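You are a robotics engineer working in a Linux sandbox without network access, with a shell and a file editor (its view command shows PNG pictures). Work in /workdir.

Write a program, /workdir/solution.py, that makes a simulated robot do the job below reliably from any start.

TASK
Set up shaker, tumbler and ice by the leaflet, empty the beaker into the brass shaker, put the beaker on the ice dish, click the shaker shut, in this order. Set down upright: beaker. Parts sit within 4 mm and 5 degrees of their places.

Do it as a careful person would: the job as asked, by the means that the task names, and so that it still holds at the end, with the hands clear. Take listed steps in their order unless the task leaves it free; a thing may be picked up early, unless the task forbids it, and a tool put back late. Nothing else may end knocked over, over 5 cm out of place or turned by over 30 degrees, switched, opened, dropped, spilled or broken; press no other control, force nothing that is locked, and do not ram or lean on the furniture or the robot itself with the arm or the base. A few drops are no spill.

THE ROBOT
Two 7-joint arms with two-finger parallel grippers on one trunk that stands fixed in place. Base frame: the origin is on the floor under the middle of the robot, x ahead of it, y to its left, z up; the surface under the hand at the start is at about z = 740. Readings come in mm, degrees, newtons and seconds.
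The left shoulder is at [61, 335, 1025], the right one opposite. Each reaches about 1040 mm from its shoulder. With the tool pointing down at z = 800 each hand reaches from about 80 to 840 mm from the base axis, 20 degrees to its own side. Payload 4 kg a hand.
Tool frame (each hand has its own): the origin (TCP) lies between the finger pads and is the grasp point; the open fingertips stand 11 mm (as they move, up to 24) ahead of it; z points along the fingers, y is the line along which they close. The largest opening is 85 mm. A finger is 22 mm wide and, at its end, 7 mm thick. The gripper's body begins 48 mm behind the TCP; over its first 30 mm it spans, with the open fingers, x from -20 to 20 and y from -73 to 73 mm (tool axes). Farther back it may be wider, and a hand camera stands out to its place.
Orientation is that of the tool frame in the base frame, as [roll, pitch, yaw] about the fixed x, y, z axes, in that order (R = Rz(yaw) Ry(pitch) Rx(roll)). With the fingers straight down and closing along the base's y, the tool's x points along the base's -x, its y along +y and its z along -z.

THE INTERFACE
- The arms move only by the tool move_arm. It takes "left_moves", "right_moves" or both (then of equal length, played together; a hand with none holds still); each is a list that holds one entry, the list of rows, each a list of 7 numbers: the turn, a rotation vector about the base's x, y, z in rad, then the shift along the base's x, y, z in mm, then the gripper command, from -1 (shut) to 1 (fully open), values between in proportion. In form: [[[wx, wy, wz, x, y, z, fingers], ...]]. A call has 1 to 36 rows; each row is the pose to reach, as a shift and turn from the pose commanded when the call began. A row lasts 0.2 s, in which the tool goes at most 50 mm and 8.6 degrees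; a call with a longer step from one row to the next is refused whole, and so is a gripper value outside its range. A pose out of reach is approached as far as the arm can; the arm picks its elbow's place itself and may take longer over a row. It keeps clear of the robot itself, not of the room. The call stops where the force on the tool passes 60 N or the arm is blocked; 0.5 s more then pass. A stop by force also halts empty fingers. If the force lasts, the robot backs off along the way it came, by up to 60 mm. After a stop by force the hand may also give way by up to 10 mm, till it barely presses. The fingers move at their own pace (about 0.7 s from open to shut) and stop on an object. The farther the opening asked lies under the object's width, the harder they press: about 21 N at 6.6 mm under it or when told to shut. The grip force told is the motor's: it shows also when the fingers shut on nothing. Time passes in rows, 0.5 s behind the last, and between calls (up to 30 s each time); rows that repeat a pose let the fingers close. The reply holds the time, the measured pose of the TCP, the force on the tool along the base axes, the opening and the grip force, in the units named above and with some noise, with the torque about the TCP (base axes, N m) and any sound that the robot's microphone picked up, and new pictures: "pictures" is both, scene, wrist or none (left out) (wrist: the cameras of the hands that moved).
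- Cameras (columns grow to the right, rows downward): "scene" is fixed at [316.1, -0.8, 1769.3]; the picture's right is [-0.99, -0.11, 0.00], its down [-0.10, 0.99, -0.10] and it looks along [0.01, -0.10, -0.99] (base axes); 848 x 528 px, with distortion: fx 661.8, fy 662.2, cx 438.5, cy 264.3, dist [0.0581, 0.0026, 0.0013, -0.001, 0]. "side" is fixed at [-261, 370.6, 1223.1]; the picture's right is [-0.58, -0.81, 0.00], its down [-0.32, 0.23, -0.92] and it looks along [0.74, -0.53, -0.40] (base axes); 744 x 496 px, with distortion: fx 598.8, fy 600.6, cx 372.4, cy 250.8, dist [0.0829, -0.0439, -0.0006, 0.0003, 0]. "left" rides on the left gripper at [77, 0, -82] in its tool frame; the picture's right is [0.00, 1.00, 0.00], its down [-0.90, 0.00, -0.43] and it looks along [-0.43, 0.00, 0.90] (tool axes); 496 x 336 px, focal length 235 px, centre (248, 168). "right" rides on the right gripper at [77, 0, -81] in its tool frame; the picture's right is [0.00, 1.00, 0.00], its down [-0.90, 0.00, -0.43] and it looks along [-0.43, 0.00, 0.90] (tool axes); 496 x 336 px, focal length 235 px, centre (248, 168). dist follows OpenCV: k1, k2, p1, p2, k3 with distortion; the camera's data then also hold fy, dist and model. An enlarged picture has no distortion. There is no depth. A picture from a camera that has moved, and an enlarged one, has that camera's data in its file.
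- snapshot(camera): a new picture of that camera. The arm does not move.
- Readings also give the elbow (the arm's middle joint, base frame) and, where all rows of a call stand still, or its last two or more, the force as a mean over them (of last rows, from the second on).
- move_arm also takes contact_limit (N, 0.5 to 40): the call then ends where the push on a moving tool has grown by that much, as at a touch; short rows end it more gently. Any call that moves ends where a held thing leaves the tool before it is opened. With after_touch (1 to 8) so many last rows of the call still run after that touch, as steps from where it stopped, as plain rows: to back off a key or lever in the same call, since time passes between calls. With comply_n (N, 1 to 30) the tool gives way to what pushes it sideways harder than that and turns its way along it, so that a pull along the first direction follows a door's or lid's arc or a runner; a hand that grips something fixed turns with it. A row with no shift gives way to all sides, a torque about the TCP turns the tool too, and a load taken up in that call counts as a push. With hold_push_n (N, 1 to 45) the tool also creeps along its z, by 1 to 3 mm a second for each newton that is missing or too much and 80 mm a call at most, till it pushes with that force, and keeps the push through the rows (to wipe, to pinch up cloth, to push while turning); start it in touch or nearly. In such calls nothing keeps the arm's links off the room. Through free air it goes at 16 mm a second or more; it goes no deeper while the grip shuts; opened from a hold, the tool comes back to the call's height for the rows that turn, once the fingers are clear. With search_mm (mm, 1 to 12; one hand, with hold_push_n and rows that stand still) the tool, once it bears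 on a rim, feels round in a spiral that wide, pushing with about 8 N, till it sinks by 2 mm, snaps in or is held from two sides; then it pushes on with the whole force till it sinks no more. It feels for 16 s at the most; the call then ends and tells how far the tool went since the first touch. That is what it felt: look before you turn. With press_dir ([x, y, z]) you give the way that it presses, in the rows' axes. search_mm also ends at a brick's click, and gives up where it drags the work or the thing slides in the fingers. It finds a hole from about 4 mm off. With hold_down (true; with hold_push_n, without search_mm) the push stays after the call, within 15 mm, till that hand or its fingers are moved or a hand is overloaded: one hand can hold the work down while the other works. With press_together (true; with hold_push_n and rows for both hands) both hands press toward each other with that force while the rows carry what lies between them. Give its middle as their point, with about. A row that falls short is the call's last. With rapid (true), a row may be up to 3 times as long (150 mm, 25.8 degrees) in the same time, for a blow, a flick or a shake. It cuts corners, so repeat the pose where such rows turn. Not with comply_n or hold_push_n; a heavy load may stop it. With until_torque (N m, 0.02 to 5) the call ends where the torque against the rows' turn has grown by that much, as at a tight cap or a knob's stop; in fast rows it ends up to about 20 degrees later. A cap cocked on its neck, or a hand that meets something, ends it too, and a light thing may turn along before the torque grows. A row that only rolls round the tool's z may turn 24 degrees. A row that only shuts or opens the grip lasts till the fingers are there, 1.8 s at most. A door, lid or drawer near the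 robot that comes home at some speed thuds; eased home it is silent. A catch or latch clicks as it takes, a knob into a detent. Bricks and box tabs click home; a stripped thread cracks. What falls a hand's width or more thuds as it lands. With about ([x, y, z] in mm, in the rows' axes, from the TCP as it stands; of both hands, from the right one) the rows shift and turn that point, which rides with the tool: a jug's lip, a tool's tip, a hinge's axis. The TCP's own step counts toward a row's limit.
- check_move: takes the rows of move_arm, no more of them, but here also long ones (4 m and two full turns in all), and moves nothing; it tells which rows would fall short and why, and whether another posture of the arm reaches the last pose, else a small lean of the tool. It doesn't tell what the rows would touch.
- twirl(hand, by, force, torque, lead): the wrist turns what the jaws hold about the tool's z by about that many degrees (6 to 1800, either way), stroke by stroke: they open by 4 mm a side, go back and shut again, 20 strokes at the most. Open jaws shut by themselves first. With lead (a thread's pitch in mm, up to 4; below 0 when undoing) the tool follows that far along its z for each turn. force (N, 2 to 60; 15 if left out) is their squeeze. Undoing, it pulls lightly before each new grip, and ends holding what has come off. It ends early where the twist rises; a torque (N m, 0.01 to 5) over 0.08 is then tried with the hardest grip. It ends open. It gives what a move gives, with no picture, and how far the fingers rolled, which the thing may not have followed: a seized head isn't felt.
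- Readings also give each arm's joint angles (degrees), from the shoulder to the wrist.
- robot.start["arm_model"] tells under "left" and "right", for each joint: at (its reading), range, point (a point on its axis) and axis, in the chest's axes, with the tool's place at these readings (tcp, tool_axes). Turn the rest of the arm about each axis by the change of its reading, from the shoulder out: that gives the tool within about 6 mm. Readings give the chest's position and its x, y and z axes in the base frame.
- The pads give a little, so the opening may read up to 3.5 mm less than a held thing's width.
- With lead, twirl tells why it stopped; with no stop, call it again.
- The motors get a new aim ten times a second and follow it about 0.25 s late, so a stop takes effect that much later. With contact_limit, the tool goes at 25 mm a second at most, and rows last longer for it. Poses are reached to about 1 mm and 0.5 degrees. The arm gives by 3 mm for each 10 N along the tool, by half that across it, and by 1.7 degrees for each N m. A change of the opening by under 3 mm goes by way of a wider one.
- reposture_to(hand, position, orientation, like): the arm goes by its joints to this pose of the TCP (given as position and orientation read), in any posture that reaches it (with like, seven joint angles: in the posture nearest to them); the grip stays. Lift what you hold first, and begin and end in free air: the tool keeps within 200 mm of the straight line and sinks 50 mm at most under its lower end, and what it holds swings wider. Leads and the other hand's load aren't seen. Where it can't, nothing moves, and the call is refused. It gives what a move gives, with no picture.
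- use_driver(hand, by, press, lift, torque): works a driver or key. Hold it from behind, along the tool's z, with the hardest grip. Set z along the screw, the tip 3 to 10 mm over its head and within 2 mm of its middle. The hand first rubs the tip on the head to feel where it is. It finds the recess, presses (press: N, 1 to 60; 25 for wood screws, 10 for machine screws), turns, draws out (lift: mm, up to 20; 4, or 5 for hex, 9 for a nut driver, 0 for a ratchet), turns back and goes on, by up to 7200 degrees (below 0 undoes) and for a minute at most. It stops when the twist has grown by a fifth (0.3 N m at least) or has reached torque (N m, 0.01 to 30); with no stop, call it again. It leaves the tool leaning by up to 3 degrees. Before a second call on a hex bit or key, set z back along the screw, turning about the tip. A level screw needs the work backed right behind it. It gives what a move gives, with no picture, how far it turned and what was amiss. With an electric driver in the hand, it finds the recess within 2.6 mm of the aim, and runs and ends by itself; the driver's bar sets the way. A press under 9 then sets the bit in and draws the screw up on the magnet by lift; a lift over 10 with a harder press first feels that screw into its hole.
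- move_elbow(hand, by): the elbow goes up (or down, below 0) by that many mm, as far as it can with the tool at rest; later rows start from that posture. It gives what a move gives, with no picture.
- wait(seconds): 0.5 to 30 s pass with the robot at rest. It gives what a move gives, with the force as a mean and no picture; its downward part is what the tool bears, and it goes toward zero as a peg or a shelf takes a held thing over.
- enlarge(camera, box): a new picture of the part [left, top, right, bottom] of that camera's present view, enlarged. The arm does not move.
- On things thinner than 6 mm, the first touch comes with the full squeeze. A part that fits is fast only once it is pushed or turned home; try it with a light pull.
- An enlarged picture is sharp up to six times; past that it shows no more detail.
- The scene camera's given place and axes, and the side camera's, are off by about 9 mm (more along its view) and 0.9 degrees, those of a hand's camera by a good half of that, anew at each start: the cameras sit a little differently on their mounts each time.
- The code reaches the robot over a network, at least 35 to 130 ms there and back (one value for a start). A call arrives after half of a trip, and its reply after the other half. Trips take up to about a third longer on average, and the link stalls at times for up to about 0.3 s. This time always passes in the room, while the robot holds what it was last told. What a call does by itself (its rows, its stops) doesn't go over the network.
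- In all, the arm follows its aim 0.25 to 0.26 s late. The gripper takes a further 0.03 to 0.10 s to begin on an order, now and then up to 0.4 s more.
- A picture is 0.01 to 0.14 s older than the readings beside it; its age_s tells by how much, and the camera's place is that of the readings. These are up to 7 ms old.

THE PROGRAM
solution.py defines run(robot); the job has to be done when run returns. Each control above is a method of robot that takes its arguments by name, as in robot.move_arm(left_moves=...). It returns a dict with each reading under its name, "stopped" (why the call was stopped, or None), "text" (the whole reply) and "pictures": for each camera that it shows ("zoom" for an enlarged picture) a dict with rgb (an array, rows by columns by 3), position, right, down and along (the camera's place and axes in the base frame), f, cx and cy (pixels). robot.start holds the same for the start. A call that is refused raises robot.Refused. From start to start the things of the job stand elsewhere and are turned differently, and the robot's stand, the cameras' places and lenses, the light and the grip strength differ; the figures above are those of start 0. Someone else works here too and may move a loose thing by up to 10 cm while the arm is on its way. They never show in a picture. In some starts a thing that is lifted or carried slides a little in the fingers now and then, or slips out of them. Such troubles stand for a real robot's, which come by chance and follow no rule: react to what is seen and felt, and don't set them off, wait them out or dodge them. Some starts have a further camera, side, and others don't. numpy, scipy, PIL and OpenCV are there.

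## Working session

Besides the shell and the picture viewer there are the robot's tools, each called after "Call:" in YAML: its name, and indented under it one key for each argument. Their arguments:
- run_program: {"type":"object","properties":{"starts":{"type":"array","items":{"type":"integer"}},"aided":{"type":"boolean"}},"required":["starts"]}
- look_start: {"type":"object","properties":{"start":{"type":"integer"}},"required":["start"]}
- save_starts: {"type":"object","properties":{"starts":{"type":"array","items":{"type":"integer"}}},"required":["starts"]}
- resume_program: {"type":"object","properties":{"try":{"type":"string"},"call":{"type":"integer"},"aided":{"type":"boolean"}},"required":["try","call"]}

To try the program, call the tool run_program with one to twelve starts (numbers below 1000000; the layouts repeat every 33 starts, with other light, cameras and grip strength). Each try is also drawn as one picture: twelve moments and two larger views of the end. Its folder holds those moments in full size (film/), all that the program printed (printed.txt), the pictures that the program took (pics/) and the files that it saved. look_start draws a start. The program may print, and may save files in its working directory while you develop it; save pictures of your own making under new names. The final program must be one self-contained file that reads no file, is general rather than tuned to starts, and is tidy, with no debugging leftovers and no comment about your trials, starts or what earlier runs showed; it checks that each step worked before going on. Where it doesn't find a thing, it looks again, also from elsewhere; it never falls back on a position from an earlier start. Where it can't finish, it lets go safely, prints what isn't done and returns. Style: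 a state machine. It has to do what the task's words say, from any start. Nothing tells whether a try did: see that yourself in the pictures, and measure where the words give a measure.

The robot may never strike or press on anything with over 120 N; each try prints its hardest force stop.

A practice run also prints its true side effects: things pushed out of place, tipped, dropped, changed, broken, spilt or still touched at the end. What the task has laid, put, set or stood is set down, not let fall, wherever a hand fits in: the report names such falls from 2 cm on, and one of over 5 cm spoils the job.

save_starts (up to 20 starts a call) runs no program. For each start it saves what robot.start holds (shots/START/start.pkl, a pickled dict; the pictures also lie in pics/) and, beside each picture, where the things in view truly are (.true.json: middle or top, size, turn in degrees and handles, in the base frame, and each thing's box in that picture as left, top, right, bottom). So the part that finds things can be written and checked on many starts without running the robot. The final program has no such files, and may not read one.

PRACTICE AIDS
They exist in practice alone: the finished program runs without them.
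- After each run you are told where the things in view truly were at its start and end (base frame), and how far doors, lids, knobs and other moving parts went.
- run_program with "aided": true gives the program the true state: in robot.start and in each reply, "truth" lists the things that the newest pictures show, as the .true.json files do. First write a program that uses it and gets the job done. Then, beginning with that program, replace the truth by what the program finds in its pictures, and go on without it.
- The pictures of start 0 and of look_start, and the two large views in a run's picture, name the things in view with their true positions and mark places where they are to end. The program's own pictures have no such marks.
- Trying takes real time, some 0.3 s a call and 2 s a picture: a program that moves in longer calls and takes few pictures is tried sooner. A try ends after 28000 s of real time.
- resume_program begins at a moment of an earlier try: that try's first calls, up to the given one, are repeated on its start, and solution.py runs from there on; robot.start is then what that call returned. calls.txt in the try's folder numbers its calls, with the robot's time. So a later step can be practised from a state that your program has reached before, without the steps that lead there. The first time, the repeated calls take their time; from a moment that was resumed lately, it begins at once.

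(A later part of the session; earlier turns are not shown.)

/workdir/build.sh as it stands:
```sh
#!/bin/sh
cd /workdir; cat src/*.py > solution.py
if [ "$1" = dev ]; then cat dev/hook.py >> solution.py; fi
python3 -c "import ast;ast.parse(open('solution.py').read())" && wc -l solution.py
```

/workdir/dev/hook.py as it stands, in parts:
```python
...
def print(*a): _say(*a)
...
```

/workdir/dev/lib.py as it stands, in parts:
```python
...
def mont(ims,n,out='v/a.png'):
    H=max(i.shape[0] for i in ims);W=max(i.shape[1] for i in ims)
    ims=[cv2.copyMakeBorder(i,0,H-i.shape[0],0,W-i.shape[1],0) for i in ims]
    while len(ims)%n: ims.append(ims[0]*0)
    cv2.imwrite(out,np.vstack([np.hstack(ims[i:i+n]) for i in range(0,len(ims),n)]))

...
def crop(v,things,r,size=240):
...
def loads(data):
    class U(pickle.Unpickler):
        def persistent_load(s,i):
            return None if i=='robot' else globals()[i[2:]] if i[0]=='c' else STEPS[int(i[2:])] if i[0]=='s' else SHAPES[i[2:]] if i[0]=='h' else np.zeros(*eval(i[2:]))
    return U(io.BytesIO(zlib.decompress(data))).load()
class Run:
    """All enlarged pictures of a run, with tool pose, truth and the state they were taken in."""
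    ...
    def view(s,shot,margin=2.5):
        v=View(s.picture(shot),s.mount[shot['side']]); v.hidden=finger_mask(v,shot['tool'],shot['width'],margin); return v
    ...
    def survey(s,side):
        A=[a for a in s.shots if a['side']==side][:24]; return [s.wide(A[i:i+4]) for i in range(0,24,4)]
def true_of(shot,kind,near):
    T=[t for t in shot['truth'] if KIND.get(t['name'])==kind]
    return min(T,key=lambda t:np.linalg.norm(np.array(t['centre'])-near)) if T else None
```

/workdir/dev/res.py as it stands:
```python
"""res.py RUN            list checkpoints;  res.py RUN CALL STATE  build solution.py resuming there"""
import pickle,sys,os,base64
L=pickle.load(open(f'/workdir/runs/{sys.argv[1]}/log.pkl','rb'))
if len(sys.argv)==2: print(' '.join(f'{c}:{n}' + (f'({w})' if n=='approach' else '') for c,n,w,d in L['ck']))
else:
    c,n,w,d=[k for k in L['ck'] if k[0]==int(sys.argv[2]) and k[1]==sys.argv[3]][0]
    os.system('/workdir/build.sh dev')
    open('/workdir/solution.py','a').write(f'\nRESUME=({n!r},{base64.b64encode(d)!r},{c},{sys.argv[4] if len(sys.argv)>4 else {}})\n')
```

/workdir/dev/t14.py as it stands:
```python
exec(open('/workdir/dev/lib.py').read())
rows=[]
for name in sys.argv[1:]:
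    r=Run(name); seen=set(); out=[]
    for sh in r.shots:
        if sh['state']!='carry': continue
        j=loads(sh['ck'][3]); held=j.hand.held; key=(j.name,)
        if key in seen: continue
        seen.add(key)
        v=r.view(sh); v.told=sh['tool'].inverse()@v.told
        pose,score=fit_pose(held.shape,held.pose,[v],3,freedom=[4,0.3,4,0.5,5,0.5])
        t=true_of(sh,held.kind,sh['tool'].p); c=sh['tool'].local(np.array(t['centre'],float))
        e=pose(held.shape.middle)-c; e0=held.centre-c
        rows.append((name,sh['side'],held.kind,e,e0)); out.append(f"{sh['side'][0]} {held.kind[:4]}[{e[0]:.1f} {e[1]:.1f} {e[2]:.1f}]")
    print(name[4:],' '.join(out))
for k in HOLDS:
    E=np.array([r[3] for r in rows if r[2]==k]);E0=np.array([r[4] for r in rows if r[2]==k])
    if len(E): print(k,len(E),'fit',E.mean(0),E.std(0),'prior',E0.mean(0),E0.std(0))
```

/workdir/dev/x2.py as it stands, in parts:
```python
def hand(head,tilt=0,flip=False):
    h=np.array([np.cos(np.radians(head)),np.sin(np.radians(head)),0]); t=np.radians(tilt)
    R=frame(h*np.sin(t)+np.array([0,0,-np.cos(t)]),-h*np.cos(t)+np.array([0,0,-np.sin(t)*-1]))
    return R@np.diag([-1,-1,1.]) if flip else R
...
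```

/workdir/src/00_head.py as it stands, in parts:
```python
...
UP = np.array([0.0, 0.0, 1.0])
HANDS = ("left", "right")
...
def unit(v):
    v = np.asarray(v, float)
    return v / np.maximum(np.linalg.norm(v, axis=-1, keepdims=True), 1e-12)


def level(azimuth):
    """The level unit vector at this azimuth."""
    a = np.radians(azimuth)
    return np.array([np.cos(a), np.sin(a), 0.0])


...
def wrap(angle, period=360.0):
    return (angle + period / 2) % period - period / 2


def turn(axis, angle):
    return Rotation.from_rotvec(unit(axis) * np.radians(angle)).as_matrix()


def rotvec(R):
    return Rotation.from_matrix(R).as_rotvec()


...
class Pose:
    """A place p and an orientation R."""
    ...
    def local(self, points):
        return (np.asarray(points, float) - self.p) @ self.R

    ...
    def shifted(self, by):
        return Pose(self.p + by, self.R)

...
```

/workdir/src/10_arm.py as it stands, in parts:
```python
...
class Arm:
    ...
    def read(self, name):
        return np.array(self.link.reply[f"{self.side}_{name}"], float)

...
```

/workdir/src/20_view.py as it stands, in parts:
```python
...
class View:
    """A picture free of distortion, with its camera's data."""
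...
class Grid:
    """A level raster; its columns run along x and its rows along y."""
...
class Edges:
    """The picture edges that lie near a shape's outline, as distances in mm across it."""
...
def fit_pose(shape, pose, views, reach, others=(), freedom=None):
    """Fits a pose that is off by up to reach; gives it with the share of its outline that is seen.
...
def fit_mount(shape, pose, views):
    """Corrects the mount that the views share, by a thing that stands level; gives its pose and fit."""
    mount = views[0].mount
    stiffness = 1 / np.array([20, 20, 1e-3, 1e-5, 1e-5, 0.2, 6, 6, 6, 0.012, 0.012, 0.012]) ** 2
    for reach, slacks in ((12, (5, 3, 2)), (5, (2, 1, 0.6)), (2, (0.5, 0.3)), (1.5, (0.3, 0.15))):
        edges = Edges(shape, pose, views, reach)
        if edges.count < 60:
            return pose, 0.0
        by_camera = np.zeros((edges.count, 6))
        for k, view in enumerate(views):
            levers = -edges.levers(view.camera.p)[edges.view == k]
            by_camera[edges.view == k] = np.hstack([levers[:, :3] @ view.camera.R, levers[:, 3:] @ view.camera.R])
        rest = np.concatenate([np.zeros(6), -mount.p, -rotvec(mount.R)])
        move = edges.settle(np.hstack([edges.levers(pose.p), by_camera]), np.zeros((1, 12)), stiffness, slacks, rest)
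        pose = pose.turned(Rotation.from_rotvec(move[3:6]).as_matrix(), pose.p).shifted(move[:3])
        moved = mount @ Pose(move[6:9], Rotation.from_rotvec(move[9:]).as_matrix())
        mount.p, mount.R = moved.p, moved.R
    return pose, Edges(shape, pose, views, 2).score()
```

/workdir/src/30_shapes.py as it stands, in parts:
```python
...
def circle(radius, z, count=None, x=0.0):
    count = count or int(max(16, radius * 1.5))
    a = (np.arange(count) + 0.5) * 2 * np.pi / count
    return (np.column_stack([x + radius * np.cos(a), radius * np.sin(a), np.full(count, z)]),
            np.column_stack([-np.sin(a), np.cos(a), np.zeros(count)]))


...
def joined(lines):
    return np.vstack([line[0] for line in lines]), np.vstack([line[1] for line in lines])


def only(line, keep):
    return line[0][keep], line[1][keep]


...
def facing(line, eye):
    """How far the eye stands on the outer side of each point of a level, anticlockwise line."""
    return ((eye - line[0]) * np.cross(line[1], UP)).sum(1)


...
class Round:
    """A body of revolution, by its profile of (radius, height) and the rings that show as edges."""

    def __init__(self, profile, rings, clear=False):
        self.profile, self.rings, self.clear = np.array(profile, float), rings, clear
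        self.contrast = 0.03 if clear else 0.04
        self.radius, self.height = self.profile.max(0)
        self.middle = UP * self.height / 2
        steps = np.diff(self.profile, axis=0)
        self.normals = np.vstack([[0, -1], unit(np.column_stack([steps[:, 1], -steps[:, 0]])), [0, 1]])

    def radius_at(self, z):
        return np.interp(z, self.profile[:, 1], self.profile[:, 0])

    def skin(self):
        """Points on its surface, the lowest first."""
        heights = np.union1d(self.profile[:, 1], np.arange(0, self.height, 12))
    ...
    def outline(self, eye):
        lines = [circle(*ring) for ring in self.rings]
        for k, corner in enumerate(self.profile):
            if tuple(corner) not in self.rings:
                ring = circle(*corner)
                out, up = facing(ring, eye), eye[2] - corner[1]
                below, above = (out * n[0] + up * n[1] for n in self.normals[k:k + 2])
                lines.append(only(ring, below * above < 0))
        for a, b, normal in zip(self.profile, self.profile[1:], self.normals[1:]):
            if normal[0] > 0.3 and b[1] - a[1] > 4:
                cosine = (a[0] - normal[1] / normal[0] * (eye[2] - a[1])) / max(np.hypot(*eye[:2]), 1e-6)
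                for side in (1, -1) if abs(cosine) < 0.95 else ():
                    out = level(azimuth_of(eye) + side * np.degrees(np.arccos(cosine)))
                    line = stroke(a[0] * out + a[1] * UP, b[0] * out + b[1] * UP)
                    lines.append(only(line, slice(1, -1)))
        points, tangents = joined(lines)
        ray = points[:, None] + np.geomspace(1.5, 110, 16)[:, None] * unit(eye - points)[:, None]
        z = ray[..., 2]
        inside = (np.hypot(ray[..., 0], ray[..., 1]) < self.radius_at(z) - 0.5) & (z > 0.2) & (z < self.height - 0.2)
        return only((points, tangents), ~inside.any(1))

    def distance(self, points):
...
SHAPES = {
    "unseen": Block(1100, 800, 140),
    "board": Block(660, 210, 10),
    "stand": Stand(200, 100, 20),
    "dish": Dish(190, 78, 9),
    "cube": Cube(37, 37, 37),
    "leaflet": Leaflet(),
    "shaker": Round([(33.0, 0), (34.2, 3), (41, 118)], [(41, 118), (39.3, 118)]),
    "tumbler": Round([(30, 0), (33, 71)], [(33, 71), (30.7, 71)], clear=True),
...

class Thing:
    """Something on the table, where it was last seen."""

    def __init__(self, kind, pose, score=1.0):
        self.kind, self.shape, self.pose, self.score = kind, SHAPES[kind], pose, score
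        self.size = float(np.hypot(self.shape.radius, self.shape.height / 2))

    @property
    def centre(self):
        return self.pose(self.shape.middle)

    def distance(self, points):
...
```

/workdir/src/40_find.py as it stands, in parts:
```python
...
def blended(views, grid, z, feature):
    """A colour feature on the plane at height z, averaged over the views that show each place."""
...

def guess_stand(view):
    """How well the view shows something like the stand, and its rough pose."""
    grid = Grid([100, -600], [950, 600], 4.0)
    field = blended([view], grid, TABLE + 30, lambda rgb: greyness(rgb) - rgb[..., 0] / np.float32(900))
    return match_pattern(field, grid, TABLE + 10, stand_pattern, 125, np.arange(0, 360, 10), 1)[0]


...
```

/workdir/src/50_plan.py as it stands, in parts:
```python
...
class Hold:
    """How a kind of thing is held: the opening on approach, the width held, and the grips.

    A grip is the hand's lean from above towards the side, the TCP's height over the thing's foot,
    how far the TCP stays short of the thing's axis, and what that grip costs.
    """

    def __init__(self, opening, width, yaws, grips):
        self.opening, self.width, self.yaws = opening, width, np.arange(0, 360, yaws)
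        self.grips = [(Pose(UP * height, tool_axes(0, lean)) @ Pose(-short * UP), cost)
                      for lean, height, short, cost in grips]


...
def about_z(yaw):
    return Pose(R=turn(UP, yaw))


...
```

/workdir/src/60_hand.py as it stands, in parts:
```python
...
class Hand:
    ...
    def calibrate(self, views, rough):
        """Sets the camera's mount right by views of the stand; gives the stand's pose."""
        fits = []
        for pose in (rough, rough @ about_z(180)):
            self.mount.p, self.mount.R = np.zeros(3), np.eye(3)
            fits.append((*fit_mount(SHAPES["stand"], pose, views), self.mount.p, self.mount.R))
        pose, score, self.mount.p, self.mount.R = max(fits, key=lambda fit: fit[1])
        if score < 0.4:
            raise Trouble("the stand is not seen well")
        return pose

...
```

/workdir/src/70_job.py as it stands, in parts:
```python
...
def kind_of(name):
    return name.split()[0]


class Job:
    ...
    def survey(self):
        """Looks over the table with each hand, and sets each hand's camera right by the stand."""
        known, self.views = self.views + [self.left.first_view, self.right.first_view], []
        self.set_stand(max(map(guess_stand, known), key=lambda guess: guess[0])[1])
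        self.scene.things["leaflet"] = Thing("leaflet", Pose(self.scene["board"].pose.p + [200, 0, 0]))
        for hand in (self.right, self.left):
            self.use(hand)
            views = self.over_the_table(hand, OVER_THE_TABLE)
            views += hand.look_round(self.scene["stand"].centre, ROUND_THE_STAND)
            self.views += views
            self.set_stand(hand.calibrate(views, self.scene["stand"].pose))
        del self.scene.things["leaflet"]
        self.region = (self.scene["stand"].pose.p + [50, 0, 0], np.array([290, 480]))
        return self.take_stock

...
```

```bash
cd /workdir && cat > /tmp/a.py <<'E'
exec(open('/workdir/dev/lib.py').read())
r=Run('016_start23'); ims=[]; seen=set()
for sh in r.shots:
    if sh['state']!='carry': continue
    j=loads(sh['ck'][3]); held=j.hand.held
    if held.kind in seen or held.kind not in('cap','lid','tumbler','shaker'): continue
    seen.add(held.kind)
    v=r.view(sh); t=true_of(sh,held.kind,sh['tool'].p); p=sh['tool']@held.pose; p=p.shifted(np.array(t['centre'])-p(held.shape.middle))
    th=Thing(held.kind,p); ims.append(crop(v,[th],th.size*1.0,620))
mont(ims,2)
E
python3 /tmp/a.py
```

```text
(no output)
```

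View /workdir/v/a.png

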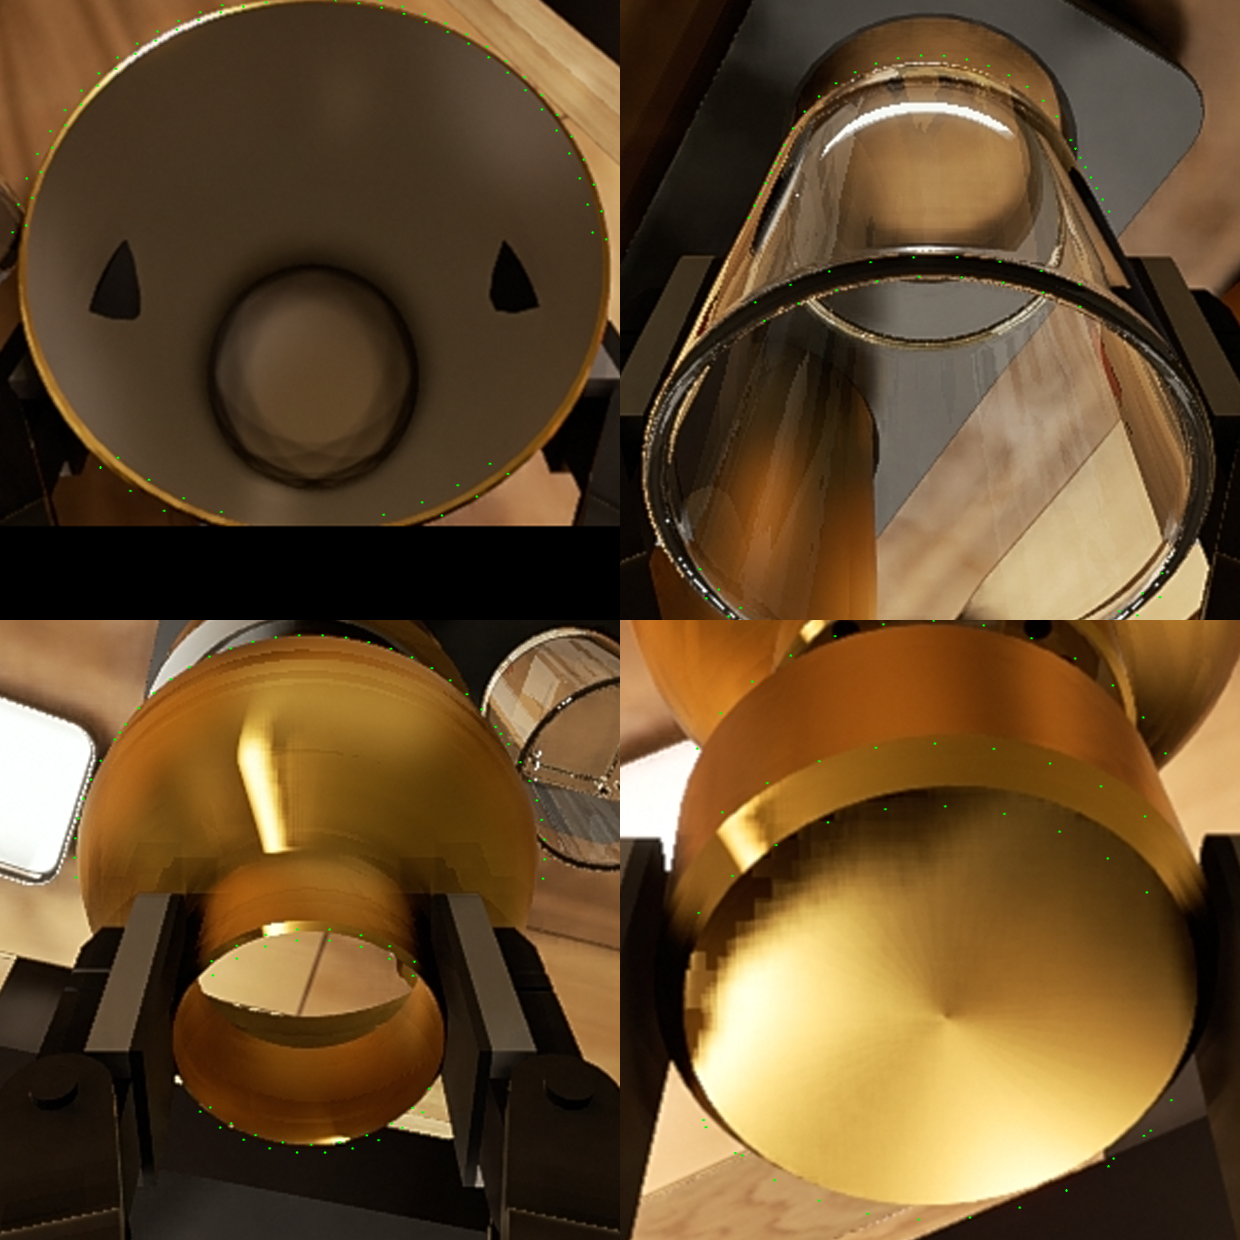

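```bash
cd /workdir && cat > dev/t15.py <<'E'
exec(open('/workdir/dev/lib.py').read())
KINDS=sys.argv[1].split(',')
acc={}; D=np.arange(-3,3.01,0.15); DR,DZ=np.meshgrid(D,D)
for name in [f'016_start{s}' for s in (3,5,12,23,24,26,29)]:
    r=Run(name)
    for sh in r.shots:
        if sh['state'] not in('carry','approach','check','pour'): continue
        j=loads(sh['ck'][3]); kind=kind_of(j.name)
        if kind not in KINDS: continue
        t=true_of(sh,kind,sh['tool'].p)
        if t is None or t['tilt']>1: continue
        shape=SHAPES[kind]; c=np.array(t['centre'],float); foot=c-shape.middle
        for z in (740,750,757.8,764.0 if 0 else 754):
            if abs(foot[2]-z)<0.8 and sh['state']!='carry': foot[2]=z
        pose=Pose(foot); v=r.view(sh); e=Edges(shape,pose,[v],4)
        if not e.count: continue
        P=pose.local(e.points); rad=np.hypot(P[:,0],P[:,1]); out=unit(P*[1,1,0]); nr=(e.normals*out).sum(1); nz=e.normals[:,2]
        for ring in set(map(tuple,shape.profile))|set(shape.rings):
            m=(abs(rad-ring[0])<.01)&(abs(P[:,2]-ring[1])<.005)
            if not m.any(): continue
            mv=DR[...,None]*nr[m]+DZ[...,None]*nz[m]
            f=(e.strengths[m]*np.exp(-0.5*((e.offsets[m]-mv[...,None])/0.5)**2)).max(-1).sum(-1)
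            a=acc.setdefault((kind,ring),[0,0]); a[0]=a[0]+f; a[1]+=m.sum()
ims=[]
for (kind,ring),(f,n) in sorted(acc.items()):
    if n<60: continue
    f=f/n; i=np.unravel_index(f.argmax(),f.shape); print(kind,tuple(map(float,ring)),n,f'dr {DR[i]:.2f} dz {DZ[i]:.2f} peak {f.max():.2f} at0 {f[20,20]:.2f}')
    im=cv2.applyColorMap(cv2.resize((np.clip(f/f.max(),0,1)**2*255).astype(np.uint8)[::-1],(205,205),interpolation=0),cv2.COLORMAP_JET); cv2.drawMarker(im,(102,102),(255,255,255)); cv2.putText(im,f'{kind[:4]} {ring[0]:.1f},{ring[1]:.1f}',(2,14),0,.5,(255,255,255),1); ims.append(im)
mont(ims,6)
E
python3 dev/t15.py shaker,tumbler,beaker,strainer,lid,cap
```

```text
beaker (26.0, 0.0) 770 dr 0.60 dz 2.10 peak 0.53 at0 0.50
beaker (26.7, 111.0) 2359 dr 1.05 dz -1.05 peak 0.74 at0 0.67
beaker (29.0, 111.0) 2581 dr -1.20 dz -1.05 peak 0.74 at0 0.51
cap (20.3, 24.0) 725 dr -0.15 dz -0.45 peak 0.56 at0 0.53
cap (23.2, 0.0) 374 dr -0.90 dz -0.00 peak 0.58 at0 0.46
cap (23.2, 20.3) 683 dr -0.90 dz -0.45 peak 0.48 at0 0.39
lid (18.3, 58.0) 480 dr 0.90 dz -0.00 peak 0.68 at0 0.53
lid (20.0, 58.0) 522 dr -0.90 dz -0.00 peak 0.67 at0 0.50
lid (41.0, 20.5) 282 dr -0.00 dz -3.00 peak 0.52 at0 0.27
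lid (43.8, 0.0) 373 dr 0.15 dz 3.00 peak 0.53 at0 0.48
lid (44.3, 11.5) 460 dr -1.05 dz -1.05 peak 0.53 at0 0.34
shaker (34.2, 3.0) 283 dr 0.45 dz -1.80 peak 0.53 at0 0.40
shaker (39.3, 118.0) 1594 dr 1.50 dz -1.80 peak 0.64 at0 0.44
shaker (41.0, 118.0) 1649 dr -0.15 dz -1.80 peak 0.65 at0 0.45
strainer (8.0, 14.5) 90 dr 1.05 dz 1.05 peak 0.55 at0 0.43
strainer (8.0, 26.0) 184 dr -0.75 dz 0.60 peak 0.61 at0 0.49
strainer (35.5, 8.7) 668 dr -0.45 dz -0.00 peak 0.59 at0 0.54
strainer (41.0, 7.5) 282 dr 0.45 dz 2.55 peak 0.59 at0 0.56
strainer (41.0, 8.7) 764 dr 0.15 dz -0.45 peak 0.51 at0 0.50
tumbler (30.0, 0.0) 423 dr -0.30 dz 3.00 peak 0.62 at0 0.57
tumbler (30.7, 71.0) 994 dr 1.35 dz -0.75 peak 0.77 at0 0.71
tumbler (33.0, 71.0) 1028 dr -1.20 dz -0.30 peak 0.77 at0 0.69
```

View /workdir/v/a.png

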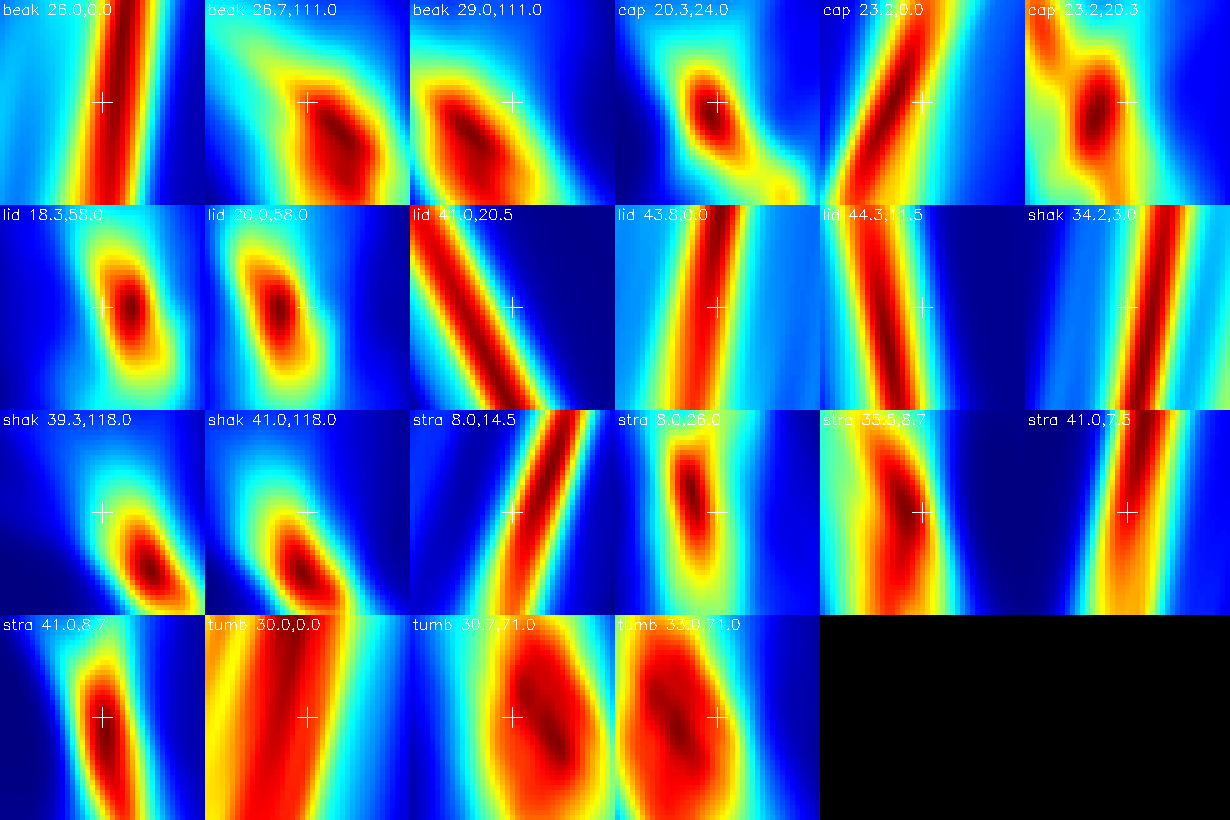

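```bash
cd /workdir && python3 - <<'E'
def sub(f,a,b):
    s=open(f).read(); assert s.count(a)==1,(f,a,s.count(a)); open(f,'w').write(s.replace(a,b))
F='src/30_shapes.py'
sub(F,'''    """A body of revolution, by its profile of (radius, height) and the rings that show as edges."""

    def __init__(self, profile, rings, clear=False):
        self.profile, self.rings, self.clear = np.array(profile, float), rings, clear
''','''    """A body of revolution, by its profile of (radius, height) and the rings that show as edges.

    With a bead, its one ring is the middle of a round rim of that radius.
    """

    def __init__(self, profile, rings, bead=0.0, clear=False):
        self.profile, self.rings, self.bead, self.clear = np.array(profile, float), rings, bead, clear
''')
sub(F,'''        lines = [circle(*ring) for ring in self.rings]
        for k, corner in enumerate(self.profile):
            if tuple(corner) not in self.rings:
''','''        lines = [] if self.bead else [circle(*ring) for ring in self.rings]
        for k, corner in enumerate(self.profile[:-1]):
            if tuple(corner) not in self.rings:
''')
sub(F,'''        return only((points, tangents), ~inside.any(1))
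''','''        lines = [only((points, tangents), ~inside.any(1))]
        if self.bead:
            points, tangents = circle(*self.rings[0])
            across = self.bead * unit(np.cross(points - eye, tangents))
            under = (eye[2] < self.height) & (facing((points, tangents), eye) < 0)
            lines += [only((points + side * across, tangents), ~under) for side in (1, -1)]
        return joined(lines)
''')
s=open(F).read(); a=s.index('    "shaker": Round'); b=s.index('}\n\n\nclass Thing')
s=s[:a]+'''    "shaker": Round([(33.4, 0), (34.8, 3), (41.2, 117.5)], [(40.6, 116.4)], bead=0.8),
    "tumbler": Round([(29.5, 0), (32.8, 71.5)], [(31.9, 70.4)], bead=1.2, clear=True),
    "beaker": Round([(26.3, 0), (28.8, 111.3)], [(27.8, 110)], bead=1.2, clear=True),
    "strainer": Round([(36, 0), (37.5, 7), (41.1, 7.5), (41.1, 8.4), (5, 8.8), (5, 14), (8, 14.5), (7.6, 26.4), (6.5, 27)],
                      [(41.1, 8.4), (35.1, 8.7), (7.6, 26.4)]),
    "lid": Round([(43.4, 0), (43.4, 10.4), (39.8, 20), (32, 31), (19.8, 41), (19.8, 58)], [(19.15, 57.8)], bead=0.7),
    "cap": Round([(22.4, 0), (22.4, 19.9), (20.1, 23.6), (1, 23.7)], [(22.4, 19.9), (20.1, 23.6)]),
'''+s[b:]
open(F,'w').write(s)
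E
cat > dev/t16.py <<'E'
exec(open('/workdir/dev/lib.py').read())
# offsets histogram per feature after per-view refinement
KINDS=sys.argv[1].split(','); H={}; bins=np.arange(-3,3.01,0.1); S={}
for name in [f'016_start{s}' for s in (3,5,12,23,24,26,29)]:
    r=Run(name); seen=set()
    for sh in r.shots:
        if sh['state'] not in('carry','approach','check','pour'): continue
        j=loads(sh['ck'][3]); kind=kind_of(j.name)
        if kind not in KINDS or (kind,sh['state'])==(kind,'carry') and (kind,) in seen: continue
        t=true_of(sh,kind,sh['tool'].p)
        if t is None or t['tilt']>1: continue
        if sh['state']=='carry': seen.add((kind,))
        shape=SHAPES[kind]; pose=Pose(np.array(t['centre'],float)-shape.middle); v=r.view(sh)
        pose,sc=fit_pose(shape,pose,[v],2,freedom=[.7,.7,.5,.4,.4,.1]); S.setdefault((kind,sh['state']),[]).append(sc)
        e=Edges(shape,pose,[v],4)
        if not e.count: continue
        P=pose.local(e.points); rad=np.hypot(P[:,0],P[:,1]); T=np.cross(UP,unit(P*[1,1,0]))
        for k in range(e.count):
            z=P[k,2]; corner=[c for c in list(map(tuple,shape.profile))+shape.rings if abs(c[1]-z)<1e-3 and abs(c[0]-rad[k])<1e-3]
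            ref=pose(UP*min(z,shape.height*.6)); sign=np.sign((e.points[k]-ref)@e.normals[k]); off=e.offsets[k]*sign
            if corner: key=f'{corner[0][0]:.1f},{corner[0][1]:.1f}'
            elif shape.bead and abs(z-shape.rings[0][1])<=shape.bead+.01:
                c=pose(np.append(unit(P[k,:2])*shape.rings[0][0],shape.rings[0][1])); sign=np.sign((e.points[k]-pose(UP*shape.rings[0][1]))@e.normals[k]); off=(e.offsets[k]+(e.points[k]-c)@e.normals[k])*sign; key='bead'
            else: key=f'side{int(z//(shape.height/3))}'
            h=H.setdefault((kind,key,sh['state']=='carry'),[0,0]); h[0]=h[0]+np.histogram(off,bins,weights=e.strengths[k])[0]; h[1]+=1
for (kind,key,held),(h,n) in sorted(H.items()):
    if n<50: continue
    h=cv2.GaussianBlur(h[None].astype(np.float32),(0,0),1.3)[0]/n; pk=[(round(float(bins[i]+.05),2),round(float(h[i]*10),2)) for i in range(1,len(h)-1) if h[i]>h[i-1] and h[i]>=h[i+1] and h[i]>.45*h.max()]
    print(kind,key,'held' if held else 'far',n,pk)
print({k:round(float(np.mean(v)),2) for k,v in S.items()})
E
python3 dev/t16.py shaker,tumbler,beaker,strainer,lid,cap; python3 dev/t14.py $(cd runs; ls -d 016_start{3,5,12,22,23,24,26,29,30}) | tail -8
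```

```text
beaker 26.3,0.0 far 639 [(-0.05, 1.15)]
beaker 26.3,0.0 held 58 [(-0.05, 1.43)]
beaker bead far 3894 [(-1.05, 0.94), (1.05, 1.2)]
beaker bead held 437 [(-0.85, 1.04), (1.15, 1.29)]
beaker side0 far 954 [(0.05, 1.63)]
beaker side0 held 126 [(-0.05, 2.11)]
beaker side1 far 944 [(0.05, 1.48)]
beaker side1 held 124 [(0.05, 1.82)]
beaker side2 far 551 [(-2.55, 0.9), (-0.85, 0.76), (0.15, 1.28)]
cap 20.1,23.6 far 450 [(-0.15, 2.02)]
cap 20.1,23.6 held 88 [(-0.05, 2.1)]
cap 22.4,0.0 far 201 [(0.05, 1.93)]
cap 22.4,0.0 held 54 [(-0.05, 2.31)]
cap 22.4,19.9 far 495 [(0.15, 1.6)]
cap side1 far 60 [(-0.35, 1.86), (0.25, 2.45)]
lid 39.8,20.0 far 248 [(0.25, 0.79)]
lid 43.4,0.0 far 267 [(0.05, 1.04)]
lid 43.4,0.0 held 101 [(-0.05, 1.61)]
lid 43.4,10.4 far 306 [(0.05, 1.49)]
lid 43.4,10.4 held 67 [(-0.05, 1.19)]
lid bead far 728 [(-0.75, 0.77), (-0.35, 0.9), (0.75, 0.8)]
lid bead held 161 [(-0.55, 1.12), (0.55, 1.24)]
lid side0 far 104 [(-0.05, 0.97)]
lid side2 far 104 [(-2.25, 0.9), (0.15, 1.52)]
shaker 34.8,3.0 far 269 [(-2.25, 0.33), (-1.15, 0.34), (-0.55, 0.67), (-0.05, 0.6), (1.75, 0.35), (2.45, 0.33)]
shaker bead far 1992 [(-0.65, 1.25), (0.45, 1.16)]
shaker bead held 563 [(-0.55, 1.14), (0.45, 1.32)]
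shaker side0 far 306 [(0.45, 0.8), (2.35, 0.54)]
shaker side1 far 340 [(0.35, 0.59), (0.95, 0.7), (1.95, 0.47)]
shaker side2 far 306 [(-1.55, 0.74), (0.45, 0.83)]
strainer 35.1,8.7 far 520 [(0.25, 1.57)]
strainer 35.1,8.7 held 133 [(0.45, 0.99)]
strainer 41.1,7.5 far 204 [(-0.15, 1.52)]
strainer 41.1,7.5 held 78 [(-0.45, 1.33)]
strainer 41.1,8.4 far 602 [(-0.05, 1.68)]
strainer 41.1,8.4 held 164 [(-0.05, 1.52)]
strainer 7.6,26.4 far 160 [(-0.95, 1.06), (0.05, 1.14)]
strainer 8.0,14.5 far 78 [(0.25, 1.52)]
tumbler 29.5,0.0 far 284 [(-1.75, 0.56), (-1.15, 0.58), (-0.05, 1.18), (1.15, 0.6)]
tumbler 29.5,0.0 held 106 [(-2.85, 0.69), (-2.05, 0.72), (-1.65, 0.58), (-0.85, 0.52), (-0.05, 0.89), (0.75, 0.51)]
tumbler bead far 1786 [(-1.35, 1.42), (-0.05, 0.9), (1.15, 1.35)]
tumbler bead held 173 [(-0.95, 1.86), (0.85, 1.54)]
tumbler side0 far 204 [(0.15, 1.56)]
tumbler side0 held 77 [(-2.65, 0.79), (-1.55, 1.01), (0.25, 1.39)]
tumbler side1 far 229 [(-2.45, 0.66), (0.25, 1.39), (1.05, 0.73)]
tumbler side2 far 213 [(-2.35, 1.08), (-1.55, 0.87), (-0.35, 1.01), (-0.05, 0.93), (0.35, 0.87), (0.85, 0.75)]
{('shaker', 'carry'): 0.48, ('shaker', 'check'): 0.55, ('tumbler', 'carry'): 0.63, ('tumbler', 'check'): 0.76, ('beaker', 'approach'): 0.68, ('beaker', 'pour'): 0.71, ('beaker', 'carry'): 0.73, ('beaker', 'check'): 0.71, ('strainer', 'approach'): 0.71, ('strainer', 'check'): 0.68, ('lid', 'carry'): 0.61, ('lid', 'check'): 0.59, ('cap', 'carry'): 0.73, ('cap', 'approach'): 0.75, ('cap', 'check'): 0.67, ('tumbler', 'approach'): 0.69, ('strainer', 'carry'): 0.61, ('shaker', 'approach'): 0.53, ('lid', 'approach'): 0.59}
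shaker 9 fit [-0.11  0.06 -0.67] [0.51 0.33 1.11] prior [-0.5  -0.   -0.89] [1.49 0.31 1.78]
tumbler 8 fit [-1.4  -0.17  1.4 ] [1.1  0.4  0.89] prior [-0.01 -0.19  1.14] [1.32 0.13 0.88]
cube 23 fit [-0.21  0.17  0.68] [1.   0.66 1.68] prior [ 0.22 -0.03 -0.75] [1.41 0.31 2.45]
dish 1 fit [0.97 0.27 0.06] [0. 0. 0.] prior [ 0.15 -0.49 -2.8 ] [0. 0. 0.]
beaker 7 fit [-0.78  0.09 -0.17] [0.45 0.97 0.83] prior [-1.57  0.07  0.12] [0.49 0.92 0.73]
strainer 6 fit [ 0.61 -0.24  0.78] [3.98 0.54 1.38] prior [ 0.1 -0.2  0.7] [2.87 0.22 1.16]
lid 6 fit [-0.2   0.18  0.1 ] [0.31 0.76 0.94] prior [0.15 0.14 1.38] [1.83 0.18 0.82]
cap 6 fit [-1.05  0.26  0.7 ] [0.7  0.35 0.48] prior [-1.03  0.11  1.59] [1.67 0.31 1.46]
```

```bash
cd /workdir && sed -i 's/Round(\[(33.4, 0), (34.8, 3), (41.2, 117.5)\], \[(40.6, 116.4)\], bead=0.8)/Round([(33.4, 0), (35.0, 3), (41.5, 117.3)], [(40.5, 116.4)], bead=0.55)/; s/\[(31.9, 70.4)\], bead=1.2/[(31.8, 70.4)], bead=1.1/; s/\[(27.8, 110)\], bead=1.2/[(27.8, 110)], bead=1.05/; s/(35.1, 8.7)/(35.4, 8.7)/; s/bead=0.7)/bead=0.6)/; s/(22.4, 0), (22.4, 19.9), (20.1, 23.6), (1, 23.7)\], \[(22.4, 19.9), (20.1, 23.6)/(22.3, 0), (22.3, 19.9), (19.9, 23.6), (1, 23.7)], [(22.3, 19.9), (19.9, 23.6)/' src/30_shapes.py; dmesg 2>/dev/null | grep -i "oom\|killed" | tail -3; cat > /tmp/a.py <<'E'
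exec(open('/workdir/dev/lib.py').read())
r=Run('016_start17'); V=r.survey('right')
st=Pose([468,-120,750],turn(UP,90))
S=r.L['start']['pictures']
for side in HANDS:
    v=View(S[side]); print(side,guess_stand(v)[0],guess_stand(v)[1].p,guess_stand(v)[1].yaw)
ims=[]
for v in V:
    c=crop(v,[Thing('stand',st)],150,420)
    if c is not None: ims.append(c)
mont(ims,3)
print(fit_mount(SHAPES['stand'],st,V)[1],V[0].mount.p,np.degrees(rotvec(V[0].mount.R)))
E
python3 /tmp/a.py
```

```text
left 0.3056069612503052 [ 456. -108.  750.] 89.99999999999999
right 0.297588586807251 [ 460. -120.  750.] 89.99999999999999
0.7661249484117353 [3.4  1.76 0.03] [-0.44 -0.03 -0.24]
```

View /workdir/v/a.png

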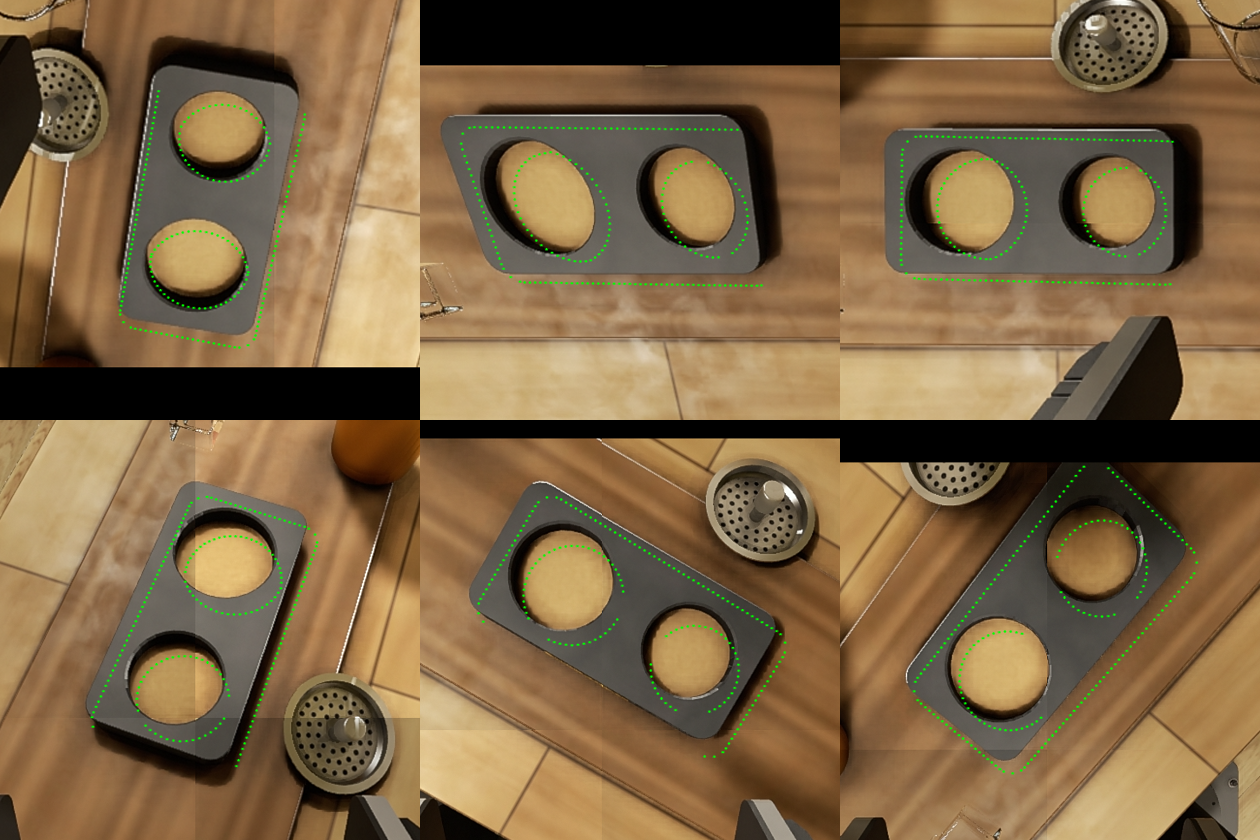

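```bash
cd /workdir && python3 - <<'E'
def sub(f,a,b):
    s=open(f).read(); assert s.count(a)==1,(f,a,s.count(a)); open(f,'w').write(s.replace(a,b))
sub('src/20_view.py','''    for reach, slacks in ((12, (5, 3, 2)), (5, (2, 1, 0.6)), (2, (0.5, 0.3)), (1.5, (0.3, 0.15))):
''','''    spread = np.array([8, 8, 0, 0, 0, 0.04, 4, 4, 4, 0.008, 0.008, 0.008])
    starts = np.vstack([np.zeros(12), np.random.default_rng(0).normal(size=(24, 12)) * spread])
    for reach, slacks in ((24, (5, 3, 2)), (5, (2, 1, 0.6)), (2, (0.5, 0.3)), (1.5, (0.3, 0.15))):
''')
sub('src/20_view.py','''np.zeros((1, 12)), stiffness, slacks, rest)
''','''starts, stiffness, slacks, rest)
        starts = np.zeros((1, 12))
''')
sub('src/40_find.py','''def guess_stand(view):
    """How well the view shows something like the stand, and its rough pose."""
    grid = Grid([100, -600], [950, 600], 4.0)
    field = blended([view], grid''','''def guess_stand(views):
    """How well the views show something like the stand, and its rough pose."""
    grid = Grid([100, -600], [950, 600], 4.0)
    field = blended(views, grid''')
sub('src/60_hand.py','''        for pose in (rough, rough @ about_z(180)):
            self.mount.p, self.mount.R = np.zeros(3), np.eye(3)
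            fits.append((*fit_mount(SHAPES["stand"], pose, views), self.mount.p, self.mount.R))
''','''        for pose, yaw in product((guess_stand(views)[1], rough), (0, 180)):
            self.mount.p, self.mount.R = np.zeros(3), np.eye(3)
            fits.append((*fit_mount(SHAPES["stand"], pose @ about_z(yaw), views), self.mount.p, self.mount.R))
''')
sub('src/70_job.py','''max(map(guess_stand, known), key''','''max((guess_stand([view]) for view in known), key''')
E
cat > /tmp/a.py <<'E'
exec(open('/workdir/dev/lib.py').read())
rng=np.random.default_rng(1)
for s,xy in ((17,(468,-120)),(3,(468,-70)),(30,(618,-20)),(26,(368,30)),(29,(418,-170))):
  r=Run(f'016_start{s}')
  for side in HANDS:
    if s==17 and side=='left': continue
    V=r.survey(side); m=V[0].mount; m.p,m.R=np.zeros(3),np.eye(3); g=guess_stand(V)[1]; out=[]; t=time.time()
    for k in range(6):
        m.p,m.R=np.zeros(3),np.eye(3)
        st=Pose([*(xy+16*level(rng.uniform(0,360))[:2]),750],turn(UP,90+rng.uniform(-5,5))) if k else g
        if k==0 and abs(wrap(g.yaw-90))>90: st=g@about_z(180)
        p,sc=fit_mount(SHAPES['stand'],st,V); out.append(round(sc,2))
    print(s,side,g.p[:2]-xy,out,p.p[:2]-xy,round((time.time()-t)/6,2))
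E
python3 /tmp/a.py
```

```text
17 right [4. 0.] [0.77, 0.77, 0.77, 0.77, 0.77, 0.77] [0.04 1.07] 0.27
3 left [0. 2.] [0.82, 0.82, 0.82, 0.82, 0.82, 0.82] [ 1.06 -0.07] 0.66
3 right [ 0. -6.] [0.77, 0.77, 0.77, 0.77, 0.77, 0.77] [ 0.4 -0.8] 0.24
30 left [-2.  0.] [0.82, 0.82, 0.82, 0.82, 0.82, 0.82] [-1.    0.89] 1.22
30 right [-2.  4.] [0.76, 0.76, 0.76, 0.76, 0.76, 0.76] [-0.15  1.  ] 0.39
26 left [0. 2.] [0.82, 0.82, 0.82, 0.82, 0.82, 0.82] [-0.98 -0.08] 0.29
26 right [ 0. -2.] [0.72, 0.72, 0.72, 0.72, 0.72, 0.72] [-0.51  0.72] 0.28
29 left [2. 2.] [0.84, 0.84, 0.84, 0.84, 0.84, 0.84] [-0.39  0.68] 0.62
29 right [ 2. -2.] [0.75, 0.75, 0.75, 0.75, 0.75, 0.75] [0.14 1.24] 0.19
```

```bash
cd /workdir && python3 dev/res.py 016_start26 | cut -c1-900; python3 dev/res.py 016_start30; grep "choose\|pour" runs/016_start*/log.txt | grep "beaker\|pour (" | cut -c10-120; python3 - <<'E'
import cv2,glob,numpy as np
ims=[cv2.imread(sorted(glob.glob(f'/workdir/runs/016_start{s}/film/*.png'))[2]) for s in (16,30)]
cv2.imwrite('/workdir/v/a.png',np.hstack([cv2.resize(i,(760,475)) for i in ims]))
E
```

```text
80:look_again 131:choose 131:approach(shaker) 135:grasp 139:carry 142:let_down 145:release 147:check 154:choose 157:approach(tumbler) 160:grasp 164:carry 167:let_down 170:recover 171:carry 174:let_down 177:recover 178:carry 181:let_down 184:recover 185:carry 188:let_down 191:recover 192:carry 195:let_down 198:release 200:check 207:choose 207:approach(cube 3) 210:grasp 214:carry 217:let_down 221:release 223:check 226:choose 226:approach(cube 2) 229:grasp 233:carry 236:let_down 240:release 242:check 245:choose 245:approach(cube 1) 248:grasp 252:carry 255:let_down 259:release 261:check 264:choose 264:choose 264:approach(beaker) 267:grasp 271:pour 272:recover 273:carry 276:let_down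 279:release 281:look_again 299:choose 299:approach(beaker) 302:grasp 306:pour 307:recover 308:carry 311:let_down 314:release 316:look_again 335:choose 335:approach(beaker) 338:grasp 342:pour 343:recover 344:carry 
90:choose 90:approach(shaker) 93:grasp 97:carry 100:let_down 103:recover 104:carry 107:let_down 110:recover 111:carry 114:let_down 117:release 119:check 125:choose 127:approach(tumbler) 130:grasp 134:carry 137:let_down 140:release 142:check 148:choose 150:approach(cube 2) 153:grasp 157:carry 160:let_down 164:release 166:check 169:choose 169:approach(cube 3) 172:grasp 176:carry 179:let_down 183:release 185:check 188:choose 190:approach(cube 1) 193:grasp 197:carry 199:recover 200:carry 202:recover 203:carry 205:recover 206:recover 207:recover 208:recover 209:carry 214:finish
start12/log.txt:[325s #217] choose beaker right grip [ 0.  0. 62.] head -60 lean 65
start12/log.txt:  pour (340.000340404701, 370, 38)
start23/log.txt:[337s #219] choose beaker left grip [ 0.  0. 62.] head 75 lean 65
start23/log.txt:  pour (4.999160838265169, -10, 38)
start24/log.txt:[323s #234] choose beaker left grip [ 0.  0. 62.] head 75 lean 65
start24/log.txt:  pour (5.000122557133864, -10, 38)
start26/log.txt:[363s #264] choose beaker left grip [ 0.  0. 62.] head 75 lean 65
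start26/log.txt:[406s #299] choose beaker left grip [ 0.  0. 62.] head 75 lean 65
start26/log.txt:[453s #335] choose beaker left grip [ 0.  0. 62.] head -255 lean 65
start26/log.txt:[494s #370] choose beaker left grip [ 0.  0. 62.] head 75 lean 65
start26/log.txt:[542s #406] choose beaker left grip [ 0.  0. 62.] head 60 lean 65
start26/log.txt:[584s #441] choose beaker left grip [ 0.  0. 62.] head 75 lean 65
start26/log.txt:[631s #477] choose beaker left grip [ 0.  0. 68.] head 75 lean 52
start29/log.txt:[346s #234] choose beaker left grip [ 0.  0. 62.] head 60 lean 65
start29/log.txt:  pour (80.00050254530643, 230, 38)
start29/log.txt:[387s #270] choose beaker left grip [ 0.  0. 62.] head 60 lean 65
start29/log.txt:  pour (80.00114956130042, 230, 38)
start29/log.txt:[438s #307] choose beaker left grip [ 0.  0. 62.] head 75 lean 65
start29/log.txt:  pour (-15.000813529770824, -30, 38)
start3/log.txt:[345s #225] choose beaker left grip [ 0.  0. 62.] head 75 lean 65
start3/log.txt:  pour (4.9985740335887385, -10, 38)
start5/log.txt:[352s #233] choose beaker left grip [ 0.  0. 62.] head 75 lean 65
start5/log.txt:  pour (5.000741627480636, -10, 38)
```

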